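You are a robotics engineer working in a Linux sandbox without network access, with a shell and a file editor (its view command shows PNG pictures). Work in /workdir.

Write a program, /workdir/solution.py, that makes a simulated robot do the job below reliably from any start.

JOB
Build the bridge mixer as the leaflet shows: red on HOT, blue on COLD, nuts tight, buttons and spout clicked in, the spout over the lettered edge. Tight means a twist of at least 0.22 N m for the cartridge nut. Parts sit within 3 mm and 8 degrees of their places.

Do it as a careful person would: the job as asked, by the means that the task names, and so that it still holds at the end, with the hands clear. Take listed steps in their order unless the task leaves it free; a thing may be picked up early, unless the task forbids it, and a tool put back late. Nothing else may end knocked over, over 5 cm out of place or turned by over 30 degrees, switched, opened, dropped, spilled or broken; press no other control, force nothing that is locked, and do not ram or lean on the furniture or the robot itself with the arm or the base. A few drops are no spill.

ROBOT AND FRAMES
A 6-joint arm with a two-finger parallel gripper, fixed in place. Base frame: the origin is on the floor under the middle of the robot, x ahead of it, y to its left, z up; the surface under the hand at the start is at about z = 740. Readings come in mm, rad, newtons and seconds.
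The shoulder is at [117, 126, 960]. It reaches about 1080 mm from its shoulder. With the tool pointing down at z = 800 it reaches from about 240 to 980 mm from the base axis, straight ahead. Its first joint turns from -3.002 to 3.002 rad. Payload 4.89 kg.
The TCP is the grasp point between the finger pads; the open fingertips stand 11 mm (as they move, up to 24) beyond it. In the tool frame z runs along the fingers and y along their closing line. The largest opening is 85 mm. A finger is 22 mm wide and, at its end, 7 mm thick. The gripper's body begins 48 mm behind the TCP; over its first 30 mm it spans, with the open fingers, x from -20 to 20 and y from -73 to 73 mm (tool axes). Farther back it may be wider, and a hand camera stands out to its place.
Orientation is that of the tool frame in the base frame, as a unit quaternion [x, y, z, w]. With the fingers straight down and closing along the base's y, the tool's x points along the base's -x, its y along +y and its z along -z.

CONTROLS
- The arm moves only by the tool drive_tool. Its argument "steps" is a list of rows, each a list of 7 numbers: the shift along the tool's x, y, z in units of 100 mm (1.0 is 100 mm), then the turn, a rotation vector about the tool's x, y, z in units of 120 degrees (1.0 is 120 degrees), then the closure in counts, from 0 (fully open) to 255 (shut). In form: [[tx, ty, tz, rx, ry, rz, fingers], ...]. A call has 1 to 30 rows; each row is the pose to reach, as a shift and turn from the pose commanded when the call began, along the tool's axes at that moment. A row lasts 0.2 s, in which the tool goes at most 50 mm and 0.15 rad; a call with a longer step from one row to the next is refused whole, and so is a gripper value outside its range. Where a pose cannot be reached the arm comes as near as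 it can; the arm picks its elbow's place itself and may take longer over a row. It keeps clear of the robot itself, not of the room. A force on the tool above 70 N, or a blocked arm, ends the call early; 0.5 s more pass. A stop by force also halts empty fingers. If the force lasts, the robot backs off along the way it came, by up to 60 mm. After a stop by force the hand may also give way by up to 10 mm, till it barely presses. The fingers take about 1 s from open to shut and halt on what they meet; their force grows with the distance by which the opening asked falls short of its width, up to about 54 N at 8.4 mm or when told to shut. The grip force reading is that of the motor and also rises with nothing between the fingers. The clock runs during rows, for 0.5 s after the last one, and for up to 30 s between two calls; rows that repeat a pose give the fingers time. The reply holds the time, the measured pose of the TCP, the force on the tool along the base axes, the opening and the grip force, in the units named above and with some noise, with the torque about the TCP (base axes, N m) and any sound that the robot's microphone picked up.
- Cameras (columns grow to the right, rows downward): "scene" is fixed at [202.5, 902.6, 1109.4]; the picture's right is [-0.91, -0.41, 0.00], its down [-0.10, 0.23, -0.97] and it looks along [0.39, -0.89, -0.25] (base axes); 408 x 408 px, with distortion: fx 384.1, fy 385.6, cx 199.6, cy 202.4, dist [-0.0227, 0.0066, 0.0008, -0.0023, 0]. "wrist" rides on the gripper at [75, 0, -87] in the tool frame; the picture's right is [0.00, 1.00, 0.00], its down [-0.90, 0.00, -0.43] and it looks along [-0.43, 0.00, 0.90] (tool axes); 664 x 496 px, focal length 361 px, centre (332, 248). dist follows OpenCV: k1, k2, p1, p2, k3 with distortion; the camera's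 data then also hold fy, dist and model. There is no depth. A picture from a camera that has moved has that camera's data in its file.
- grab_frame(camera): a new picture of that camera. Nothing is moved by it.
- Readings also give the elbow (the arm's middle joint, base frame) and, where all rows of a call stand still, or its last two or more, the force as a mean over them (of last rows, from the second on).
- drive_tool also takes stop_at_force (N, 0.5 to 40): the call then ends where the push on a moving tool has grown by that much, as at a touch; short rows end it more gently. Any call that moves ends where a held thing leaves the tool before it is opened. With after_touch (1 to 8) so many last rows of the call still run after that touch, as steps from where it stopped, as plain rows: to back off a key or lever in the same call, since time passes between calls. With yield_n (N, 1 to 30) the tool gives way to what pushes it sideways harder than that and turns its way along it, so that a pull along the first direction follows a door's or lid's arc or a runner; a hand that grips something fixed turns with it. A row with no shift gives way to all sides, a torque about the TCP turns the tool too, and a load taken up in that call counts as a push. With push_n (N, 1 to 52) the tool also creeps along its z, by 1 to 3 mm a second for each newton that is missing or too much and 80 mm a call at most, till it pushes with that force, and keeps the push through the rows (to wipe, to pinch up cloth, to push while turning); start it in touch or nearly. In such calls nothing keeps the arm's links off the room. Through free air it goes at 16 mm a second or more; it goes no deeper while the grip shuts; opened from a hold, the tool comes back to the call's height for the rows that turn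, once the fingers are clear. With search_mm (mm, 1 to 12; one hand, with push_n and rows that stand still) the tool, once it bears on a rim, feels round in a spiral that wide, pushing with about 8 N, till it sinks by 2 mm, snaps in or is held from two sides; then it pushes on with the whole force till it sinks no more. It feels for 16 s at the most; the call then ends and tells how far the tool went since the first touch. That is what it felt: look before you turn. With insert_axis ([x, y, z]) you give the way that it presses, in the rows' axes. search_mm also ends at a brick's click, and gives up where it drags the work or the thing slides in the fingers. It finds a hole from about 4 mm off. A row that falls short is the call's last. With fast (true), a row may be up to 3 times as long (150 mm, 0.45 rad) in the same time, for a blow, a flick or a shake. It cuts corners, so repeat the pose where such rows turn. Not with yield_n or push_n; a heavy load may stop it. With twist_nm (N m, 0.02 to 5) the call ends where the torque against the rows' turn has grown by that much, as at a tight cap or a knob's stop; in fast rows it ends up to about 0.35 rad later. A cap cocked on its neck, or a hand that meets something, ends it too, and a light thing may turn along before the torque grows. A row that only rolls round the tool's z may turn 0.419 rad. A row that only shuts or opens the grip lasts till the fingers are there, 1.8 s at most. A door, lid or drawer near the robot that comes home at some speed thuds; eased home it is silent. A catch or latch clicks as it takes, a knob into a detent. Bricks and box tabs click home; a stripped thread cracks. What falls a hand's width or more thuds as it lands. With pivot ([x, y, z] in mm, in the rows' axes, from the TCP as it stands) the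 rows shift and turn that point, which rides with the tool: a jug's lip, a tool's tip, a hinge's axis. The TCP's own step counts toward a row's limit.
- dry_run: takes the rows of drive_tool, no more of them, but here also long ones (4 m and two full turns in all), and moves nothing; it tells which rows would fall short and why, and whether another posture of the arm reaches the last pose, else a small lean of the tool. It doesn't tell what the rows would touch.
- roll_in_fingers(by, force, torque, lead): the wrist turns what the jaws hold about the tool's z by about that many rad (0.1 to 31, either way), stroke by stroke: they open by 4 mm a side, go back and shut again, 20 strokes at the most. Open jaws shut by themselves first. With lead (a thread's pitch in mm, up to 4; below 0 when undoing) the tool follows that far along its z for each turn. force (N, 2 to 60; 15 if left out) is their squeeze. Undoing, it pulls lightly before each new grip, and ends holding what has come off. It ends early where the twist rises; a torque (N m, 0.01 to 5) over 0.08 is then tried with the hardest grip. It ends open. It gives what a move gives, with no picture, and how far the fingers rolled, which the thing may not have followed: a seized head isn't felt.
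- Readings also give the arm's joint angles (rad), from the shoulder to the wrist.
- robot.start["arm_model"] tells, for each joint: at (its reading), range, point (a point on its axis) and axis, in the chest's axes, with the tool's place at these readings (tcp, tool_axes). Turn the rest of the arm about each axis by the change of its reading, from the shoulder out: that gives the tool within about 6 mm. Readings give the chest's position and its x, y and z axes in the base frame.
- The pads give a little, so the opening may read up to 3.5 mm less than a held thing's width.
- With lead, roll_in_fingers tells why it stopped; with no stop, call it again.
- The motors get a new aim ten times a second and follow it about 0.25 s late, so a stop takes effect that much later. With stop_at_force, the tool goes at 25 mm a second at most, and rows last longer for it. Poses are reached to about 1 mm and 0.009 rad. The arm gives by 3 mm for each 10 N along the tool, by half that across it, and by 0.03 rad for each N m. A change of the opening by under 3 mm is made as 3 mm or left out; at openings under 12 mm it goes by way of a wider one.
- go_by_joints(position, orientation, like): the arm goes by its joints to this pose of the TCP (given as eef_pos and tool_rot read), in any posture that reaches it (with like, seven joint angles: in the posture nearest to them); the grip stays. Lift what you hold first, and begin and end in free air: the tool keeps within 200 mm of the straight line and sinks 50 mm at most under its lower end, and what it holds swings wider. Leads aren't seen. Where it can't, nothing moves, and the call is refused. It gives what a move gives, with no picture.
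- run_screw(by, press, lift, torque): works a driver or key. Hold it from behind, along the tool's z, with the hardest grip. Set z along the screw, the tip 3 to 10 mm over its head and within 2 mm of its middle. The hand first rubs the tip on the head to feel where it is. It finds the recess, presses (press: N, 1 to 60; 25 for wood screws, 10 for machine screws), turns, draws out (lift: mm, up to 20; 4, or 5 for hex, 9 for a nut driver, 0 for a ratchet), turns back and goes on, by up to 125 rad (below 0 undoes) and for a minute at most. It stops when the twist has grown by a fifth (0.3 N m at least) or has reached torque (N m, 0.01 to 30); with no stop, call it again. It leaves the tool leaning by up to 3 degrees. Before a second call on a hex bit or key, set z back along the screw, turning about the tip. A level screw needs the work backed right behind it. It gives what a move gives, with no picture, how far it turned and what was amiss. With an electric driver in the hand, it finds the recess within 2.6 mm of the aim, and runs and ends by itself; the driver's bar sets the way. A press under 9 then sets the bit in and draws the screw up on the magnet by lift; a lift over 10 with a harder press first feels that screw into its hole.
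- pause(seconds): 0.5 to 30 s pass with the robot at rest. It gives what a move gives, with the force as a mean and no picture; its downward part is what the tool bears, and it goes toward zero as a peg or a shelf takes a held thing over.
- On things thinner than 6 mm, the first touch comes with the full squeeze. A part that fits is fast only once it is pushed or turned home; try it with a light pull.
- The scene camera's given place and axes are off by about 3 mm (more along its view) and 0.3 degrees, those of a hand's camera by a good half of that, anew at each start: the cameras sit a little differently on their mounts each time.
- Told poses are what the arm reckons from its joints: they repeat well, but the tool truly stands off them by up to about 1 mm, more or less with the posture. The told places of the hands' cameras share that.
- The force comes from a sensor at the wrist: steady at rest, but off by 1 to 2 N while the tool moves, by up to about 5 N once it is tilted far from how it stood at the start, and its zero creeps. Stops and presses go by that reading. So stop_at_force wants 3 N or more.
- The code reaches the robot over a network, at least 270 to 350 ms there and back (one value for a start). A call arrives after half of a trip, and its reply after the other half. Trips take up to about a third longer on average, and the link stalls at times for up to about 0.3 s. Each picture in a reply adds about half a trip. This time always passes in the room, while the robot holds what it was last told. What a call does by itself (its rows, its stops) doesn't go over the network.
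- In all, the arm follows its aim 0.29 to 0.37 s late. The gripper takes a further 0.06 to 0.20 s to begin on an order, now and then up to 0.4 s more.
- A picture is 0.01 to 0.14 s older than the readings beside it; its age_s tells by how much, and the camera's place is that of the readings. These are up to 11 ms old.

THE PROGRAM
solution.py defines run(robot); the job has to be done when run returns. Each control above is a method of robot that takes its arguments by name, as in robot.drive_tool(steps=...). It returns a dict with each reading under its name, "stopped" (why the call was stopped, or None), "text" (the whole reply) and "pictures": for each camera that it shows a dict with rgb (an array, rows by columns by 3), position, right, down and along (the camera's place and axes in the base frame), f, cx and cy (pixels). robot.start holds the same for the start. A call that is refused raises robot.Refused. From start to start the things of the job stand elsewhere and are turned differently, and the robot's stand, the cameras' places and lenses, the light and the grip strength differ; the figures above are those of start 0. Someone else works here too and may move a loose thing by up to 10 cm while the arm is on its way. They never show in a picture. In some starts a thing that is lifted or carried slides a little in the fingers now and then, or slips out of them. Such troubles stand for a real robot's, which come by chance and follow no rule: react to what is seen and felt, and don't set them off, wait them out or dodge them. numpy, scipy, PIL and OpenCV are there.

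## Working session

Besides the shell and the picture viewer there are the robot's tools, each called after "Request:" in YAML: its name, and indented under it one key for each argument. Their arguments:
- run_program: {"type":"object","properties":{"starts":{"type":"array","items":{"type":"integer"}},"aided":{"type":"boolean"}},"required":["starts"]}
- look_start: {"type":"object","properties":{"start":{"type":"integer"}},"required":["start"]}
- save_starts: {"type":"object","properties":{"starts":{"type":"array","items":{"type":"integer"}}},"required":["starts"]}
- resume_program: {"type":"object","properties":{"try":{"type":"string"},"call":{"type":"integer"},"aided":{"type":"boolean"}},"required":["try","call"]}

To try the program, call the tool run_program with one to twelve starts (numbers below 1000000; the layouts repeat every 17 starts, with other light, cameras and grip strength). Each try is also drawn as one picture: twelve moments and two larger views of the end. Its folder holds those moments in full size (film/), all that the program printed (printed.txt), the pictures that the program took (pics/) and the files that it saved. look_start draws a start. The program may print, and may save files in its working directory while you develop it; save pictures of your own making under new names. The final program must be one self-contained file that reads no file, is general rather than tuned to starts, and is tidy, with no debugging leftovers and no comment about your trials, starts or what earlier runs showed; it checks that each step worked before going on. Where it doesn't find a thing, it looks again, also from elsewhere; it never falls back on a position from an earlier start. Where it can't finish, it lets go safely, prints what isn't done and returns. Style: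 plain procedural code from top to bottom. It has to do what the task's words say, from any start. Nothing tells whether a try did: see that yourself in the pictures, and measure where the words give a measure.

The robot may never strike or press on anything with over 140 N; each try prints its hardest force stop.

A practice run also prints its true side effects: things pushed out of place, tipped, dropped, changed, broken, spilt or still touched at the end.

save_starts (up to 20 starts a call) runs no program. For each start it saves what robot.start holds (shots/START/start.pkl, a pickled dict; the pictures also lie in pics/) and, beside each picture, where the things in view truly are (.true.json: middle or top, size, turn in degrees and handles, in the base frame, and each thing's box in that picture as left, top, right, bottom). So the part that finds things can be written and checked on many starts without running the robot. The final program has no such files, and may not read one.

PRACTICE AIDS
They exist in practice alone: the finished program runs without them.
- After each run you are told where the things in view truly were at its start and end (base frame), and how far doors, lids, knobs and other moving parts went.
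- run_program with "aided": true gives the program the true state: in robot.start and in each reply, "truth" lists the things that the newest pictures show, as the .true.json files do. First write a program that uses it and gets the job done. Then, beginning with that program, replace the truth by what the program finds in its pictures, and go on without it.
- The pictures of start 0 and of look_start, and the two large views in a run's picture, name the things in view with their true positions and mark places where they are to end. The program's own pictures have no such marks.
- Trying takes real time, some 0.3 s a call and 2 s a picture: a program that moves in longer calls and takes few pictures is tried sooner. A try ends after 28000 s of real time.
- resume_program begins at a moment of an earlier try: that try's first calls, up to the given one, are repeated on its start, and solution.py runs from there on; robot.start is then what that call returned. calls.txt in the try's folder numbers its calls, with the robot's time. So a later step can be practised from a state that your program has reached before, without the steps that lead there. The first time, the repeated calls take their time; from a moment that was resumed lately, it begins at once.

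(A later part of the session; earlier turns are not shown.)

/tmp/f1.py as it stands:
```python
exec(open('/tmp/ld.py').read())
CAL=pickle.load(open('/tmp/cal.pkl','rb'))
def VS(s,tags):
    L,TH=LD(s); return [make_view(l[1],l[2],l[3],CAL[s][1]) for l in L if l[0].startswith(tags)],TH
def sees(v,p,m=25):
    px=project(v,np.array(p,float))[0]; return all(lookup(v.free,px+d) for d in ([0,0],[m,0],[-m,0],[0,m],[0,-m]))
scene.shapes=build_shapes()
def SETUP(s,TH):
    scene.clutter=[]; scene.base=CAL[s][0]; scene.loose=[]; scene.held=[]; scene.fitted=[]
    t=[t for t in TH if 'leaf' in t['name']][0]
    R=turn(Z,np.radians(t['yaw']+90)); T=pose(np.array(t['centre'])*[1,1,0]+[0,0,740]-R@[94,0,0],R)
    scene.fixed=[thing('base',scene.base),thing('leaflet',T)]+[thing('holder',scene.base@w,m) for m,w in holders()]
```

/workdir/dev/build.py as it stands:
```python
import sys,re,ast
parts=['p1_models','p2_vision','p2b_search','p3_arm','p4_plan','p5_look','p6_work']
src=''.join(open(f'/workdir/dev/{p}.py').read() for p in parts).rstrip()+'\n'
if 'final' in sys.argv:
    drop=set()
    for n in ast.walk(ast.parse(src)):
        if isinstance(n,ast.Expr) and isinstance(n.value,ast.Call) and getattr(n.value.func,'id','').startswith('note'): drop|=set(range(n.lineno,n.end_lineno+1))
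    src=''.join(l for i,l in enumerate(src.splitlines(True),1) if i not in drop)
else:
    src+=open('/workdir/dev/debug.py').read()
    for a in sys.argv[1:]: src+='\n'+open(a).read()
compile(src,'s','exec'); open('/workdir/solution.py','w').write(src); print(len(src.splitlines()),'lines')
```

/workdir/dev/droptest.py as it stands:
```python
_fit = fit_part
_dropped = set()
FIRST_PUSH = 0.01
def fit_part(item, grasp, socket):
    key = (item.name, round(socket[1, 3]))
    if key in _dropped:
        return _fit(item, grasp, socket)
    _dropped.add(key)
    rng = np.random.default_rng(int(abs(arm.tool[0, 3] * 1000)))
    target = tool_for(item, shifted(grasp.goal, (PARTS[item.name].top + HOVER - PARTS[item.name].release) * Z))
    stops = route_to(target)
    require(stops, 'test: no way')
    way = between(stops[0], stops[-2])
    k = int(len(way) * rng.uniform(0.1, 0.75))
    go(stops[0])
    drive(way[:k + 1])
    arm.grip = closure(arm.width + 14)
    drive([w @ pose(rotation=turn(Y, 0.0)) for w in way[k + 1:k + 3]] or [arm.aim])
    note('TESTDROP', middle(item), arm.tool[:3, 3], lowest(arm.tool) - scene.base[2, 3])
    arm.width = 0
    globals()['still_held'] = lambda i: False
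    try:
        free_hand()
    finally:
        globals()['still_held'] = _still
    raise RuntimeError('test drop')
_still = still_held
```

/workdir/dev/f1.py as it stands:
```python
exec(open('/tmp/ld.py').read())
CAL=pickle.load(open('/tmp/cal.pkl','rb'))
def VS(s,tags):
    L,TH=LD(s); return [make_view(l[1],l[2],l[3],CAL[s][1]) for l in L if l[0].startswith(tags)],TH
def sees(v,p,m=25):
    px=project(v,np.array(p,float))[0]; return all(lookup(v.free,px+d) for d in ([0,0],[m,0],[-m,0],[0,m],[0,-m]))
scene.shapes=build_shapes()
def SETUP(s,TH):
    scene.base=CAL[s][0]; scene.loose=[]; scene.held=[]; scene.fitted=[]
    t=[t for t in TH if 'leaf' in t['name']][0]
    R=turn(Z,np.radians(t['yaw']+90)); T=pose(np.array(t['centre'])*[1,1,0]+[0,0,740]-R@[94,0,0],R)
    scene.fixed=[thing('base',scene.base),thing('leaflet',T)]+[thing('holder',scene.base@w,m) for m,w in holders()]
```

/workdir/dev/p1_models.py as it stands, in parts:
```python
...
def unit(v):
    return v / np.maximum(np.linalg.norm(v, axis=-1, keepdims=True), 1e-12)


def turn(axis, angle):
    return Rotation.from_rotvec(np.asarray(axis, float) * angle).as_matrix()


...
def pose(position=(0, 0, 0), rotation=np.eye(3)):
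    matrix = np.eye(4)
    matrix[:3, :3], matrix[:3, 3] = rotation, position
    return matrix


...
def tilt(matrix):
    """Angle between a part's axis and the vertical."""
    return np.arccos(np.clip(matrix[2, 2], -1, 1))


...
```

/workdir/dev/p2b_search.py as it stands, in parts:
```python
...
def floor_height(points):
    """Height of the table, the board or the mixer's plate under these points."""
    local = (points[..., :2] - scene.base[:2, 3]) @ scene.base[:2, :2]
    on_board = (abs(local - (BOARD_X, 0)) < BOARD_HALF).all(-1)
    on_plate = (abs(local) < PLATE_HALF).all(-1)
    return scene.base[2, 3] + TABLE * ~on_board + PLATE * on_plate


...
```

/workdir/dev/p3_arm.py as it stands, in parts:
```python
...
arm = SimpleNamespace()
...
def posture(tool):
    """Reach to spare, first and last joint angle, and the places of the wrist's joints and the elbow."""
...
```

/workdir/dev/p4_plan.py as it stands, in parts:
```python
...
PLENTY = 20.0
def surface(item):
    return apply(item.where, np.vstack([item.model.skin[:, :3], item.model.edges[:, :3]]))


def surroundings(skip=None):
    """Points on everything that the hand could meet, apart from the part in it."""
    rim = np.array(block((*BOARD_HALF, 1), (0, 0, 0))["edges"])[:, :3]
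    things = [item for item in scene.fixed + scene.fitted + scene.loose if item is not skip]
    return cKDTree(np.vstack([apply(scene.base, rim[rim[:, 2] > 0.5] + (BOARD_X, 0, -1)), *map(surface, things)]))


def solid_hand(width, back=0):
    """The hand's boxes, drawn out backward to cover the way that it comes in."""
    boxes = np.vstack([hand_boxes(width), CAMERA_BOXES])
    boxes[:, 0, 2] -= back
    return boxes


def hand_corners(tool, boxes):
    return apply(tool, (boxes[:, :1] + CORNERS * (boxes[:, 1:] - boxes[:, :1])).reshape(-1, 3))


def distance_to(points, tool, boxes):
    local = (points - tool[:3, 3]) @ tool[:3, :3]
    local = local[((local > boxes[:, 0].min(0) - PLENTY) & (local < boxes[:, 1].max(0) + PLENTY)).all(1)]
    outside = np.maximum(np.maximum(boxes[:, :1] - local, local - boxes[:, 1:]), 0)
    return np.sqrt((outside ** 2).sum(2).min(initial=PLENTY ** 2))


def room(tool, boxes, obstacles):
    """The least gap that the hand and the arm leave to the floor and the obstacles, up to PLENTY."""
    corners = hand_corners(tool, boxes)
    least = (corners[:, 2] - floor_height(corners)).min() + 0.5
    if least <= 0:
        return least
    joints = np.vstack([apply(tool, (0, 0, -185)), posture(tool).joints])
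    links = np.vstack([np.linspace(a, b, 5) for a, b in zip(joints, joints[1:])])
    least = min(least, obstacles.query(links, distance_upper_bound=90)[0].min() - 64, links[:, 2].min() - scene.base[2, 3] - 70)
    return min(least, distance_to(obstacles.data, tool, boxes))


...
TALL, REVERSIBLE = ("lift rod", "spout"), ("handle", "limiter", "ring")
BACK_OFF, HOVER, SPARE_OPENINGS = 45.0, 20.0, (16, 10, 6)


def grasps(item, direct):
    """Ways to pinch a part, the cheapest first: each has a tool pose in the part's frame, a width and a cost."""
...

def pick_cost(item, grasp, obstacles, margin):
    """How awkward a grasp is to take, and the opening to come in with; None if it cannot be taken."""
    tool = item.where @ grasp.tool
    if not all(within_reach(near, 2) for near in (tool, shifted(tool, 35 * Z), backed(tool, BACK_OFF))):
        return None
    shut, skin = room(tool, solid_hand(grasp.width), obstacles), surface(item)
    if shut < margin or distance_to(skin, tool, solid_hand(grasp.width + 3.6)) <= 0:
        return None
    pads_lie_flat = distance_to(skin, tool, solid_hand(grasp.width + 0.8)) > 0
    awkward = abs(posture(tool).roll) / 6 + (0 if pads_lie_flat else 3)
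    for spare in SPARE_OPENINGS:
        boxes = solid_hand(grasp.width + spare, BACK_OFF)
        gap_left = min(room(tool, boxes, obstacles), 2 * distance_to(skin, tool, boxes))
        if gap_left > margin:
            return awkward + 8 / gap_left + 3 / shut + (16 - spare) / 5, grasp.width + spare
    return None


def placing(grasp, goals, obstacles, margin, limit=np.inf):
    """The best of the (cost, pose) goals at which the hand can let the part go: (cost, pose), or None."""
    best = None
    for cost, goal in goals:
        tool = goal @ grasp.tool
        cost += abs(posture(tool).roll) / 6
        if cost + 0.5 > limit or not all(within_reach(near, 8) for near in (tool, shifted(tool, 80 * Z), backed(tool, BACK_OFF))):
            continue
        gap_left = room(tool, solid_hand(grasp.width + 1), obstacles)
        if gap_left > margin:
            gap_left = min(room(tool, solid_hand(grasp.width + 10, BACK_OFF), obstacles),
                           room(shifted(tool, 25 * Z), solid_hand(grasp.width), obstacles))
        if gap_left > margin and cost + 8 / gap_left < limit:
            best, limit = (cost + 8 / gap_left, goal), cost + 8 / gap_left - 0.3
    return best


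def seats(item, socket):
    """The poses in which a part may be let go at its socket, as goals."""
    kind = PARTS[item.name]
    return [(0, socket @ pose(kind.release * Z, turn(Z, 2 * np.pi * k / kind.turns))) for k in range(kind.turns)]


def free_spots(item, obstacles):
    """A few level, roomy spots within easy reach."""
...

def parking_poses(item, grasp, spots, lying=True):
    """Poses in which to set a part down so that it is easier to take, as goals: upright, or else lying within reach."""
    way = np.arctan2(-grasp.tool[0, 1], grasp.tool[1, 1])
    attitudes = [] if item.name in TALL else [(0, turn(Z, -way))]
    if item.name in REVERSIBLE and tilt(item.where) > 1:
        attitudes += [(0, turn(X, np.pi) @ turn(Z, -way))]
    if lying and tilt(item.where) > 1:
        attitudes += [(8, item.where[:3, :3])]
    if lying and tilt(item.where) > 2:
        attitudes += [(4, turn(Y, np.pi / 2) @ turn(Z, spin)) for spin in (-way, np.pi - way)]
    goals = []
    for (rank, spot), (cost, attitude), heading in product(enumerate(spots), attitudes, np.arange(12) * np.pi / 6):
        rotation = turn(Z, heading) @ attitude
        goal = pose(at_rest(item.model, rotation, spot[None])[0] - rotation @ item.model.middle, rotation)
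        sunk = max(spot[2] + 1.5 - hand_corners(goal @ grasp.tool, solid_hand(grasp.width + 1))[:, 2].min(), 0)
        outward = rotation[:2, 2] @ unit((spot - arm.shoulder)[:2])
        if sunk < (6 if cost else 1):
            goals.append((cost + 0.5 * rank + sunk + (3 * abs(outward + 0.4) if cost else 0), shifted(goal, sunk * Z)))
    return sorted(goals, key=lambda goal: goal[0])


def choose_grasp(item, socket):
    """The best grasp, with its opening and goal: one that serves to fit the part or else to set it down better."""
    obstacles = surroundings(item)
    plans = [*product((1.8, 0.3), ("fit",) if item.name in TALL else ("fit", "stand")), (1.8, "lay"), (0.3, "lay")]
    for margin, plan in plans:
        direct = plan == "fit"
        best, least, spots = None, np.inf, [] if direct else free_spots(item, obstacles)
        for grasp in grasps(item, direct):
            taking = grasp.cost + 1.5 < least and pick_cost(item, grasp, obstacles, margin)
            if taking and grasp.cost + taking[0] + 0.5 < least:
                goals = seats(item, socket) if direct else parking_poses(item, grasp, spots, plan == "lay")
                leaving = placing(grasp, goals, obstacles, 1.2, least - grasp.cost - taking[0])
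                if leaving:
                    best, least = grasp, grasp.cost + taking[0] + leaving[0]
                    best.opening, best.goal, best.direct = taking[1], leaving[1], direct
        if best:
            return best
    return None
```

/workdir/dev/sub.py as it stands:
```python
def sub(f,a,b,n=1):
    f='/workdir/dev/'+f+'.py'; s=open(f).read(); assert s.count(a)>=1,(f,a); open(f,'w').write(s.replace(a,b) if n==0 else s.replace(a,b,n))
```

```bash
cd /workdir && export OMP_NUM_THREADS=1 OPENBLAS_NUM_THREADS=1 && cat dev/sub.py && cat /tmp/pl.py && python3 - <<'E'
exec(open('dev/sub.py').read())
s=open('dev/p4_plan.py').read()
a=s.index('def parking_poses'); 
new='''def parking_poses(item, grasp, spots, lying=True):
    """Poses in which to set a part down so that it is easier to take, as goals: upright, or else lying within reach."""
    way, model = np.arctan2(-grasp.tool[0, 1], grasp.tool[1, 1]), item.model
    attitudes = [] if item.name in TALL else [(0, turn(Z, -way))]
    if item.name in REVERSIBLE and tilt(item.where) > 1:
        attitudes += [(0, turn(X, np.pi) @ turn(Z, -way))]
    if lying and tilt(item.where) > 1:
        attitudes += [(8 if tilt(item.where) < 2 else 30, item.where[:3, :3])]
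    if lying and tilt(item.where) > 2:
        attitudes += [(4, turn(Y, np.pi / 2) @ turn(Z, spin)) for spin in (-way, np.pi - way)]
    goals = []
    for cost, attitude in attitudes:
        rest = pose([*-attitude[:2] @ model.middle, -(model.hull @ attitude[2]).min()], attitude)
        sunk = max(1.5 - hand_corners(rest @ grasp.tool, solid_hand(grasp.width + 1))[:, 2].min(), 0)
        for (rank, spot), heading in product(enumerate(spots), HEADINGS if sunk < (9 if cost else 1) else []):
            goal = pose(spot + sunk * Z, heading) @ rest
            outward = goal[:2, 2] @ unit((spot - arm.shoulder)[:2])
            goals.append((cost + 0.5 * rank + sunk + (3 * abs(outward + 0.4) if cost else 0), goal))
    return sorted(goals, key=lambda goal: goal[0])


def choose_grasp(item, socket):
    """The best grasp, with its opening and goal: one that serves to fit the part or else to set it down better."""
    obstacles, skin, sockets = surroundings(item), surface(item), seats(item, socket)
    spots = free_spots(item, obstacles)
    plans = [*product((1.8, 0.3), ("fit",) if item.name in TALL else ("fit", "stand")), (1.8, "lay"), (0.3, "lay")]
    for margin, plan in plans:
        best, least = None, np.inf
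        for grasp in grasps(item, plan == "fit"):
            if grasp.cost + 1.5 > least or floor_gap(item.where @ grasp.tool, solid_hand(grasp.width)) < margin:
                continue
            goals = sockets if plan == "fit" else parking_poses(item, grasp, spots, plan == "lay")
            taking = goals and grasp.cost + goals[0][0] + 1.5 < least and pick_cost(item, grasp, skin, obstacles, margin)
            leaving = taking and placing(grasp, goals, obstacles, 1.2, least - grasp.cost - taking[0])
            if leaving:
                best, least = grasp, grasp.cost + taking[0] + leaving[0]
                best.opening, best.goal, best.direct = taking[1], leaving[1], plan == "fit"
        if best:
            return best
    return None


'''
open('dev/p4_plan.py','w').write(s[:a]+new)
sub('p4_plan','''def room(tool, boxes, obstacles):
    """The least gap that the hand and the arm leave to the floor and the obstacles, up to PLENTY."""
    corners = hand_corners(tool, boxes)
    least = (corners[:, 2] - floor_height(corners)).min() + 0.5
''','''def floor_gap(tool, boxes):
    corners = hand_corners(tool, boxes)
    return (corners[:, 2] - floor_height(corners)).min() + 0.5


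def room(tool, boxes, obstacles):
    """The least gap that the hand and the arm leave to the floor and the obstacles, up to PLENTY."""
    least = floor_gap(tool, boxes)
''')
sub('p4_plan','def pick_cost(item, grasp, obstacles, margin):','def pick_cost(item, grasp, skin, obstacles, margin):')
sub('p4_plan','shut, skin = room(tool, solid_hand(grasp.width), obstacles), surface(item)','shut = room(tool, solid_hand(grasp.width), obstacles)')
sub('p4_plan','''BACK_OFF, HOVER, SPARE_OPENINGS = 45.0, 20.0, (16, 10, 6)
''','''BACK_OFF, HOVER, SPARE_OPENINGS = 45.0, 20.0, (16, 10, 6)
HEADINGS = [turn(Z, k * np.pi / 6) for k in range(12)]
''')
sub('p4_plan','''        tool = goal @ grasp.tool
        cost += abs(posture(tool).roll) / 6
''','''        if cost + 0.5 > limit:
            break
        tool = goal @ grasp.tool
        cost += abs(posture(tool).roll) / 6
''')
sub('p4_plan','''"""The best of the (cost, pose) goals at which the hand can let the part go: (cost, pose), or None."""''','''"""The best of the sorted (cost, pose) goals at which the hand can let the part go: (cost, pose), or None."""''')
E
python3 dev/build.py; (timeout 200 python3 /tmp/pl2.py 1 120 button limiter > /tmp/o1.txt 2>&1 &) ; timeout 200 python3 /tmp/pl2.py 2 120 nut ring shroud handle > /tmp/o2.txt 2>&1; sleep 15; cat /tmp/o1.txt /tmp/o2.txt
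```

```text
def sub(f,a,b,n=1):
    f='/workdir/dev/'+f+'.py'; s=open(f).read(); assert s.count(a)>=1,(f,a); open(f,'w').write(s.replace(a,b) if n==0 else s.replace(a,b,n))
exec(open('/tmp/f1.py').read())
STEPS=[(n,y) for n in ('cartridge','nut','shroud','handle','button') for y in (SPACING,-SPACING)]
STEPS=[(('red ' if y>0 else 'blue ')+n if n in('cartridge','button') else n,(0,y,0)) for n,y in STEPS]+[('limiter',(0,0,0)),('ring',(0,0,0)),('lift rod',(GUIDE_X,0,0)),('spout',(0,0,0))]
def desc(item,gr):
    T=item.where@gr.tool
    return 'w%d p%d l%d o%d r%.1f'%(gr.width,np.degrees(np.arccos(np.clip(-gr.tool[2,2],-1,1))),np.degrees(np.arccos(np.clip(-T[2,2],-1,1))),gr.opening-gr.width,room(T,solid_hand(gr.opening,45),surroundings(item)))
if __name__=='__main__':
  for s in map(int,sys.argv[1:]):
    L,TH=LD(s); SETUP(s,TH); st=pickle.load(open(f'shots/{s}/start.pkl','rb'))
    arm.shoulder=np.array(st['chest position'],float)+st['arm_model']['point'][0]
    scene.loose=[thing(n,w) for n,w in pickle.load(open(f'/tmp/stock{s}.pkl','rb'))]
    out=[];t0=time.time()
    for n,c in STEPS:
        sock=scene.base@pose(c); item=min([x for x in scene.loose if x.name==n],key=lambda x:np.linalg.norm(middle(x)-sock[:3,3])); txt=''
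        for k in range(4):
            p=choose_grasp(item,sock)
            if not p: txt+='NONE'; break
            if p.direct:
                txt+=desc(item,p)
                if n=='spout':
                    T=p.goal@p.tool; ob=surroundings(item); low=hand_corners(p.tool,hand_boxes(17.7)[:2])[:,2].min()
                    txt+=' flat%d low%d sink'%(distance_to(surface(item),item.where@p.tool,solid_hand(18.5))>0,low)+str([round(room(shifted(T,-d*Z),solid_hand(17.7),ob)) for d in np.linspace(0,low-26.5,4)])
                break
            txt+='PARK(%s ->%d) '%(desc(item,p),np.degrees(tilt(p.goal))); item.where=p.goal
        if 'PARK' in txt or 'NONE' in txt or n=='spout' or float(txt.split('r')[-1].split()[0])<2.4: out.append(n+': '+txt)
        scene.loose=[x for x in scene.loose if x is not item]; item.where=sock@pose(PARTS[n].seat*Z); scene.fitted.append(item)
    print(s,round(time.time()-t0),'; '.join(out),flush=True)
1718 lines
6 10 limiter 90 [-81. -37.]  gap15 PARK(w18 p59 l29 o16 r3.9 ->0) w18 p0 l0 o16 r10.1 48s
0 10 limiter 90 [106. 175.]  gap55 PARK(w18 p59 l29 o16 r3.9 ->0) w18 p0 l0 o16 r10.1 53s
6 3 nut 90 [-90.  38.]  gap16 PARK(w34 p52 l39 o10 r2.3 ->0) w34 p0 l0 o16 r8.7 6s
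6 2 nut 180 [103.  70.]  gap31 PARK(w34 p150 l29 o16 r8.4 ->89) PARK(w34 p29 l59 o16 r7.6 ->0) w34 p0 l0 o16 r8.7 16s
3 5 shroud 0 [ 93. -11.]  gap18 w42 p0 l0 o16 r9.4 1s
0 7 handle 0 [86. 43.]  gap8 w36 p7 l7 o16 r3.0 0s
6 6 handle 0 [ 88. 127.]  gap5 w36 p0 l0 o16 r8.4 0s
3 5 shroud 150 [96. 95.]  gap20 PARK(w42 p135 l17 o16 r13.2 ->89) PARK(w42 p29 l59 o16 r11.9 ->0) w42 p0 l0 o16 r9.4 5s
0 7 handle 0 [  60. -166.]  gap4 w36 p0 l0 o16 r8.2 0s
6 2 nut 90 [ 89. 139.]  gap18 PARK(w34 p89 l0 o16 r4.9 ->89) PARK(w34 p52 l37 o16 r8.3 ->0) w34 p0 l0 o16 r8.7 10s
0 11 ring 90 [  25. -157.]  gap3 PARK(w16 p89 l7 o16 r4.4 ->89) PARK(w35 p29 l59 o16 r8.5 ->0) w35 p0 l0 o16 r9.9 20s
3 7 handle 0 [104.  40.]  gap21 w36 p0 l0 o16 r8.2 0s
6 11 ring 90 [ -46. -150.]  gap5 PARK(w35 p150 l60 o16 r7.8 ->180) w35 p0 l0 o16 r9.9 15s
6 11 ring 90 [103. 169.]  gap42 PARK(w35 p29 l59 o16 r8.5 ->0) w35 p0 l0 o16 r9.9 15s
0 6 handle 0 [101.  80.]  gap23 w36 p0 l0 o16 r5.7 0s
6 5 shroud 180 [  99. -132.]  gap24 PARK(w42 p135 l45 o16 r15.0 ->89) PARK(w42 p59 l30 o16 r13.0 ->0) w42 p0 l0 o16 r9.4 7s
0 7 handle 0 [91. 90.]  gap10 w36 p7 l7 o16 r5.9 0s
3 6 handle 0 [ 90. -87.]  gap6 w36 p0 l0 o16 r4.9 0s
0 3 nut 180 [ 86. -98.]  gap14 PARK(w34 p149 l30 o16 r8.4 ->89) PARK(w34 p45 l45 o16 r7.9 ->0) w34 p0 l0 o16 r8.7 14s
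```

```bash
cd /workdir && export OMP_NUM_THREADS=1 OPENBLAS_NUM_THREADS=1 && timeout 300 python3 -m cProfile -o /tmp/prof /tmp/pl2.py 1 20 limiter; python3 -c "
import pstats; pstats.Stats('/tmp/prof').sort_stats('cumtime').print_stats(25)" | tail -32
```

```text
6 10 limiter 90 [-81. -37.]  gap15 PARK(w18 p59 l29 o16 r3.9 ->0) w18 p0 l0 o16 r10.1 50s

   Ordered by: cumulative time
   List reduced from 2285 to 25 due to restriction <25>

   ncalls  tottime  percall  cumtime  percall filename:lineno(function)
    399/1    0.006    0.000   55.296   55.296 {built-in method builtins.exec}
        1    0.009    0.009   55.296   55.296 /tmp/pl2.py:1(<module>)
        2    0.019    0.010   50.050   25.025 src:1071(choose_grasp)
      345    0.188    0.001   47.867    0.139 src:1008(placing)
    10302    1.572    0.000   45.312    0.004 src:872(room)
    11330   20.991    0.002   38.836    0.003 src:860(distance_to)
   234080   18.158    0.000   18.158    0.000 {method 'reduce' of 'numpy.ufunc' objects}
    11330    0.035    0.000   13.227    0.001 {method 'sum' of 'numpy.ndarray' objects}
    25953    1.355    0.000    4.758    0.000 src:721(posture)
    37367    0.040    0.000    4.460    0.000 {method 'all' of 'numpy.ndarray' objects}
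        1    0.000    0.000    2.212    2.212 <string>:1(<module>)
       11    0.004    0.000    2.127    0.193 <string>:4(LD)
      334    2.077    0.006    2.077    0.006 {imdecode}
        1    0.006    0.006    1.633    1.633 src:240(build_shapes)
       57    0.016    0.000    1.627    0.029 src:143(shape)
      365    0.010    0.000    1.489    0.004 src:990(pick_cost)
     3110    0.026    0.000    1.401    0.000 src:155(inside)
     3912    0.008    0.000    1.327    0.000 {built-in method builtins.all}
    10921    0.023    0.000    1.306    0.000 src:740(within_reach)
    13306    0.012    0.000    1.172    0.000 src:1016(<genexpr>)
    12868    0.060    0.000    1.158    0.000 src:867(floor_gap)
```

```bash
cd /workdir && export OMP_NUM_THREADS=1 OPENBLAS_NUM_THREADS=1 && python3 - <<'E'
exec(open('dev/sub.py').read())
sub('p4_plan','''    local = (points - tool[:3, 3]) @ tool[:3, :3]
    local = local[((local > boxes[:, 0].min(0) - PLENTY) & (local < boxes[:, 1].max(0) + PLENTY)).all(1)]
    outside = np.maximum(np.maximum(boxes[:, :1] - local, local - boxes[:, 1:]), 0)
    return np.sqrt((outside ** 2).sum(2).min(initial=PLENTY ** 2))
''','''    """The least distance from these points to the hand's boxes, up to PLENTY."""
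    local = (tool[:3, :3].T @ points.T - tool[:3, :3].T @ tool[:3, 3:]).astype(np.float32)
    lows, highs = boxes[:, 0, :, None].astype(np.float32), boxes[:, 1, :, None].astype(np.float32)
    local = local.compress(((local > lows.min(0) - PLENTY) & (local < highs.max(0) + PLENTY)).all(0), 1)
    outside = np.maximum(np.maximum(lows - local, local - highs), 0)
    return np.sqrt((outside * outside).sum(1).min(initial=PLENTY ** 2))
''')
E
python3 dev/build.py; timeout 300 python3 -m cProfile -o /tmp/prof /tmp/pl2.py 1 20 limiter; python3 -c "
import pstats; pstats.Stats('/tmp/prof').sort_stats('cumtime').print_stats(12)" | tail -16
```

```text
1720 lines
6 10 limiter 90 [-81. -37.]  gap15 PARK(w18 p59 l29 o16 r3.9 ->0) w18 p0 l0 o16 r10.1 14s
0 10 limiter 90 [106. 175.]  gap55 PARK(w18 p59 l29 o16 r3.9 ->0) w18 p0 l0 o16 r10.1 14s

   ncalls  tottime  percall  cumtime  percall filename:lineno(function)
    399/1    0.006    0.000   35.536   35.536 {built-in method builtins.exec}
        1    0.015    0.015   35.536   35.536 /tmp/pl2.py:1(<module>)
        4    0.038    0.010   28.425    7.106 src:1073(choose_grasp)
      696    0.197    0.000   25.245    0.036 src:1010(placing)
    21253    1.915    0.000   20.940    0.001 src:874(room)
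    23330    9.121    0.000   11.684    0.001 src:860(distance_to)
    53274    2.091    0.000    7.301    0.000 src:721(posture)
       14    0.008    0.001    3.104    0.222 <string>:4(LD)
      424    3.043    0.007    3.043    0.007 {imdecode}
     7879    0.015    0.000    2.876    0.000 {built-in method builtins.all}
    22420    0.046    0.000    2.835    0.000 src:740(within_reach)
```

```bash
cd /workdir && export OMP_NUM_THREADS=1 OPENBLAS_NUM_THREADS=1 && (timeout 250 python3 /tmp/pl2.py 3 150 button > /tmp/o1.txt 2>&1 &) ; timeout 250 python3 /tmp/pl.py 14 15 16 > /tmp/o2.txt 2>&1; timeout 150 python3 /tmp/pl2.py 4 60 cartridge rod spout >> /tmp/o2.txt 2>&1; cat /tmp/o1.txt /tmp/o2.txt
```

```text
6 8 red button 90 [86. 32.]  gap20 PARK(w13 p89 l0 o16 r4.2 ->89) PARK(w21 p59 l29 o16 r3.6 ->0) w21 p0 l0 o16 r4.3 3s
0 8 red button 180 [ -67. -121.]  gap2 PARK(w21 p157 l22 o16 r2.2 ->89) PARK(w21 p59 l33 o16 r3.6 ->0) w21 p0 l0 o16 r4.3 3s
6 8 red button 165 [ -91. -116.]  gap25 PARK(w21 p150 l18 o16 r3.3 ->89) PARK(w21 p59 l30 o16 r5.6 ->0) w21 p0 l0 o16 r4.3 3s
0 8 red button 165 [-99.  68.]  gap32 PARK(w21 p142 l23 o16 r5.2 ->89) PARK(w21 p59 l29 o16 r3.6 ->0) w21 p0 l0 o16 r4.3 3s
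6 8 red button 180 [-66.  -2.]  gap1 PARK(w21 p142 l37 o16 r3.8 ->89) PARK(w21 p59 l29 o16 r3.6 ->0) w21 p0 l0 o16 r4.3 3s
3 8 red button 180 [  18. -150.]  gap5 PARK(w21 p142 l37 o16 r3.8 ->89) PARK(w21 p59 l30 o16 r3.6 ->0) w21 p0 l0 o16 r4.3 3s
0 9 blue button 165 [-67. 164.]  gap22 PARK(w21 p150 l14 o16 r4.5 ->89) PARK(w13 p89 l0 o16 r6.2 ->89) PARK(w21 p59 l30 o16 r3.6 ->0) w21 p0 l0 o16 r4.3 4s
0 8 red button 180 [ 110. -135.]  gap45 PARK(w21 p142 l37 o16 r3.8 ->89) PARK(w13 p90 l4 o16 r7.5 ->89) PARK(w21 p59 l29 o16 r3.6 ->0) w21 p0 l0 o16 r4.3 10s
6 8 red button 90 [96. 15.]  gap30 PARK(w21 p59 l29 o16 r2.4 ->0) w21 p0 l0 o16 r4.3 1s
0 9 blue button 165 [-75. -21.]  gap9 PARK(w21 p142 l22 o16 r7.0 ->89) PARK(w13 p89 l0 o16 r4.2 ->89) PARK(w21 p59 l29 o16 r3.6 ->0) w21 p0 l0 o16 r4.3 4s
6 9 blue button 90 [83. 70.]  gap17 PARK(w13 p89 l7 o16 r4.2 ->89) PARK(w21 p59 l30 o16 r3.6 ->0) w21 p0 l0 o16 r4.3 3s
3 9 blue button 180 [-93. 139.]  gap28 PARK(w21 p142 l37 o16 r3.8 ->89) PARK(w21 p59 l29 o16 r3.6 ->0) w21 p0 l0 o16 r4.3 8s
0 9 blue button 165 [ 88. 145.]  gap25 PARK(w21 p142 l22 o16 r7.0 ->89) PARK(w13 p89 l0 o16 r4.2 ->89) PARK(w21 p59 l30 o16 r3.6 ->0) w21 p0 l0 o16 r4.3 4s
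0 8 red button 180 [ -69. -134.]  gap3 PARK(w21 p142 l37 o16 r3.8 ->89) PARK(w13 p89 l1 o16 r9.4 ->89) PARK(w21 p59 l30 o16 r3.6 ->0) w21 p0 l0 o16 r4.3 4s
0 9 blue button 180 [-64. 144.]  gap5 PARK(w21 p142 l37 o16 r3.8 ->89) PARK(w13 p89 l5 o16 r6.0 ->89) PARK(w21 p59 l30 o16 r3.6 ->0) w21 p0 l0 o16 r4.3 5s
3 8 red button 165 [-68.   1.]  gap2 PARK(w21 p180 l15 o16 r2.5 ->165) PARK(w21 p142 l22 o16 r7.2 ->89) PARK(w21 p59 l29 o16 r3.6 ->0) w21 p0 l0 o16 r4.3 4s
3 9 blue button 90 [-79. 112.]  gap14 PARK(w13 p89 l14 o16 r2.2 ->89) PARK(w21 p59 l29 o16 r3.6 ->0) w21 p0 l0 o16 r4.3 3s
6 9 blue button 165 [ 109. -186.]  gap65 PARK(w21 p142 l22 o16 r7.0 ->89) PARK(w13 p89 l0 o16 r4.2 ->89) PARK(w21 p59 l29 o16 r3.6 ->0) w21 p0 l0 o16 r4.3 5s
14 14 handle: PARK(w58 p59 l31 o16 r11.0 ->0) w36 p0 l0 o16 r8.4; limiter: PARK(w18 p97 l8 o16 r5.1 ->88) PARK(w18 p120 l31 o16 r3.8 ->180) PARK(w18 p180 l0 o16 r10.1 ->180) PARK(w18 p180 l0 o16 r10.1 ->180) ; spout: w17 p45 l42 o16 r6.9 flat1 low54 sink[8, 4, 4, 2]
15 20 spout: PARK(w17 p97 l9 o16 r6.3 ->87) w17 p45 l42 o16 r11.3 flat1 low54 sink[7, 4, 4, 0]
16 17 handle: PARK(w58 p0 l17 o16 r5.1 ->0) w36 p0 l0 o16 r8.4; handle: PARK(w58 p59 l45 o16 r3.6 ->0) w36 p0 l0 o16 r8.4; spout: PARK(w17 p75 l21 o16 r4.7 ->90) w17 p45 l45 o16 r8.0 flat1 low54 sink[8, 4, 4, 3]
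6 13 spout 95 [  92. -101.]  gap2 w17 p52 l42 o16 r6.7 0s
6 1 blue cartridge 83 [96. 34.]  gap11 PARK(w14 p75 l8 o16 r5.2 ->0) w8 p0 l0 o16 r20.0 0s
6 1 blue cartridge 83 [103. 127.]  gap16 PARK(w8 p59 l22 o16 r7.5 ->0) w8 p0 l0 o16 r20.0 0s
3 0 red cartridge 83 [-96. 110.]  gap30 PARK(w8 p75 l8 o16 r7.0 ->0) w8 p0 l0 o16 r20.0 0s
3 1 blue cartridge 83 [ 102. -102.]  gap11 PARK(w8 p67 l15 o16 r7.7 ->0) w8 p0 l0 o16 r20.0 0s
6 0 red cartridge 83 [ 85. -32.]  gap5 PARK(w14 p59 l26 o6 r2.8 ->0) w8 p0 l0 o16 r20.0 0s
0 12 lift rod 86.7 [103.  61.]  gap17 w13 p75 l18 o6 r0.5 0s
0 1 blue cartridge 83 [ -3. 165.]  gap17 PARK(w8 p59 l22 o10 r3.2 ->0) w8 p0 l0 o16 r20.0 0s
3 0 red cartridge 83 [-83.  47.]  gap15 PARK(w8 p75 l7 o16 r2.0 ->0) w8 p0 l0 o16 r20.0 0s
0 1 blue cartridge 83 [  1. 158.]  gap4 PARK(w14 p52 l40 o6 r0.9 ->0) w8 p0 l0 o16 r20.0 0s
0 13 spout 95 [109.  81.]  gap2 w17 p59 l35 o16 r4.2 0s
6 0 red cartridge 83 [ 97. 161.]  gap21 PARK(w8 p75 l7 o16 r7.8 ->0) w8 p0 l0 o16 r20.0 0s
6 12 lift rod 86.7 [-55. 188.]  gap26 w13 p59 l26 o16 r2.7 0s
3 12 lift rod 86.7 [ 88. 173.]  gap11 w13 p75 l18 o6 r0.5 0s
3 13 spout 95 [109. -12.]  gap18 PARK(w17 p97 l2 o16 r6.0 ->95) w17 p45 l50 o16 r6.8 4s
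6 1 blue cartridge 83 [  91. -102.]  gap10 PARK(w8 p59 l22 o16 r7.5 ->0) w8 p0 l0 o16 r20.0 0s
3 0 red cartridge 83 [  91. -150.]  gap32 PARK(w8 p75 l7 o16 r7.8 ->0) w8 p0 l0 o16 r20.0 0s
3 13 spout 95 [ 80. 136.]  gap16 PARK(w17 p97 l2 o16 r6.0 ->95) w17 p45 l50 o16 r6.8 3s
0 0 red cartridge 83 [ 104. -136.]  gap36 PARK(w8 p75 l7 o16 r7.8 ->0) w8 p0 l0 o16 r20.0 0s
6 12 lift rod 86.7 [70. 47.]  gap6 NONE 0s
3 13 spout 95 [ 104. -104.]  gap2 PARK(w17 p97 l2 o16 r6.0 ->95) w17 p45 l50 o16 r6.8 3s
3 1 blue cartridge 83 [  48. -180.]  gap24 PARK(w8 p59 l22 o16 r7.5 ->0) w8 p0 l0 o16 r20.0 0s
3 0 red cartridge 83 [-79. -74.]  gap8 PARK(w14 p67 l32 o6 r2.1 ->0) w8 p0 l0 o16 r20.0 0s
3 0 red cartridge 83 [101.   4.]  gap10 PARK(w8 p75 l7 o16 r7.8 ->0) w8 p0 l0 o16 r20.0 0s
6 1 blue cartridge 83 [87. -0.]  gap8 PARK(w8 p45 l37 o16 r7.0 ->0) w8 p0 l0 o16 r20.0 0s
6 0 red cartridge 83 [-62. 187.]  gap28 PARK(w8 p75 l8 o16 r7.0 ->0) w8 p0 l0 o16 r20.0 0s
0 13 spout 95 [103. 162.]  gap12 w17 p59 l35 o16 r3.1 0s
0 12 lift rod 86.7 [  97. -158.]  gap21 w13 p59 l26 o16 r2.7 0s
0 12 lift rod 86.7 [ 57. 179.]  gap13 PARK(w6 p82 l4 o16 r4.6 ->86) w13 p59 l26 o16 r2.6 1s
```

```bash
cd /workdir && python3 dev/build.py dev/droptest.py
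```

```text
1748 lines
```

Request:
run_program:
  starts: [5,7]
  aided: true

```text
start 5: the program ran to its end; ended at 2588 s after 1140 calls; force stops 0; side effects: mixer shroud hot was dropped, not set down; mixer handle hot was dropped, not set down; mixer nut hot was dropped, not set down; mixer shroud cold was dropped, not set down; picture: runs/013_start5/film.png
truly, at the start (base frame, mm): red cartridge middle [595.0, -242.0, 753.0], turned -88.0 degrees; tap shroud middle [672.0, 350.0, 769.0], turned -166.0 degrees; cross handle middle [775.0, 448.0, 749.0], turned 135.0 degrees; blue cartridge middle [942.0, 242.0, 787.0], turned -40.0 degrees; tap shroud middle [785.0, -86.0, 769.0], turned 84.0 degrees; cross handle middle [896.0, -265.0, 757.0], turned -111.0 degrees; flow limiter middle [846.0, -183.0, 760.0], turned -18.0 degrees; spout ring middle [856.0, 391.0, 760.0], turned 87.0 degrees; lift rod middle [935.0, -115.0, 793.0], turned -90.0 degrees; cartridge nut middle [597.0, 202.0, 748.0], turned -106.0 degrees; red button middle [904.0, 124.0, 758.0], turned 136.0 degrees; cartridge nut middle [734.0, -268.0, 755.0], turned -149.0 degrees; blue button middle [932.0, 199.0, 758.0], turned 6.0 degrees; swan-neck spout middle [938.0, 336.0, 819.0], turned 0.0 degrees; mixer base middle [760.0, 85.0, 789.0], turned -90.0 degrees; mixer board middle [810.0, 85.0, 758.0], turned -90.0 degrees
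truly, at the end (base frame, mm): tap shroud middle [760.0, 164.0, 827.0], turned -109.0 degrees; cross handle middle [760.0, 163.0, 855.0], turned -90.0 degrees; tap shroud middle [760.0, 7.0, 827.0], turned 0.0 degrees; cross handle middle [760.0, 8.0, 855.0], turned 180.0 degrees; flow limiter middle [846.0, -183.0, 760.0], turned -19.0 degrees; spout ring middle [856.0, 391.0, 760.0], turned 87.0 degrees; lift rod middle [935.0, -115.0, 793.0], turned -90.0 degrees; red button middle [760.0, 163.0, 871.0], turned 102.0 degrees; swan-neck spout middle [938.0, 336.0, 819.0], turned 0.0 degrees
red cartridge: test drop
blue cartridge: test drop
nut: test drop
nut: test drop
shroud: test drop
shroud: test drop
shroud: it is not to be seen
handle: test drop
handle: test drop
red button: test drop
blue button: test drop
blue button: it is not to be seen
blue button: it is not to be seen
blue button: it is not to be seen
blue button: it is not to be seen
blue button: it is not to be seen
blue button: it is not to be seen
blue button: it is not to be seen
blue button: it is not to be seen
Not done: blue button, limiter, ring, lift rod, spout

start 7: the program ran to its end; ended at 1820 s after 787 calls; force stops 0; side effects: none; picture: runs/013_start7/film.png
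truly, at the start (base frame, mm): red cartridge middle [603.0, -209.0, 775.0], turned 143.0 degrees; tap shroud middle [720.0, 440.0, 764.0], turned 159.0 degrees; cross handle middle [794.0, 351.0, 761.0], turned 160.0 degrees; blue cartridge middle [863.0, 131.0, 787.0], turned -48.0 degrees; tap shroud middle [940.0, -9.0, 769.0], turned -32.0 degrees; cross handle middle [803.0, -224.0, 761.0], turned -106.0 degrees; flow limiter middle [814.0, -148.0, 760.0], turned -172.0 degrees; spout ring middle [911.0, 332.0, 760.0], turned 1.0 degrees; lift rod middle [935.0, -115.0, 793.0], turned -90.0 degrees; cartridge nut middle [668.0, 245.0, 760.0], turned -137.0 degrees; red button middle [940.0, 83.0, 758.0], turned 83.0 degrees; cartridge nut middle [675.0, -263.0, 757.0], turned -115.0 degrees; blue button middle [930.0, 158.0, 758.0], turned -132.0 degrees; swan-neck spout middle [880.0, 446.0, 758.0], turned 91.0 degrees
truly, at the end (base frame, mm): 
red cartridge: test drop
red cartridge: the grasp missed
red cartridge: the grasp missed
blue cartridge: test drop
nut: test drop
nut: stopped in row 15: the held thing left the tool; the commanded pose is now the measured one
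nut: test drop
shroud: test drop
shroud: test drop
shroud: it is not to be seen
shroud: it is not to be seen
shroud: it is not to be seen
shroud: it is not to be seen
shroud: it is not to be seen
shroud: it is not to be seen
shroud: it is not to be seen
shroud: it is not to be seen
Not done: shroud, handle, handle, red button, blue button, limiter, ring, lift rod, spout
```

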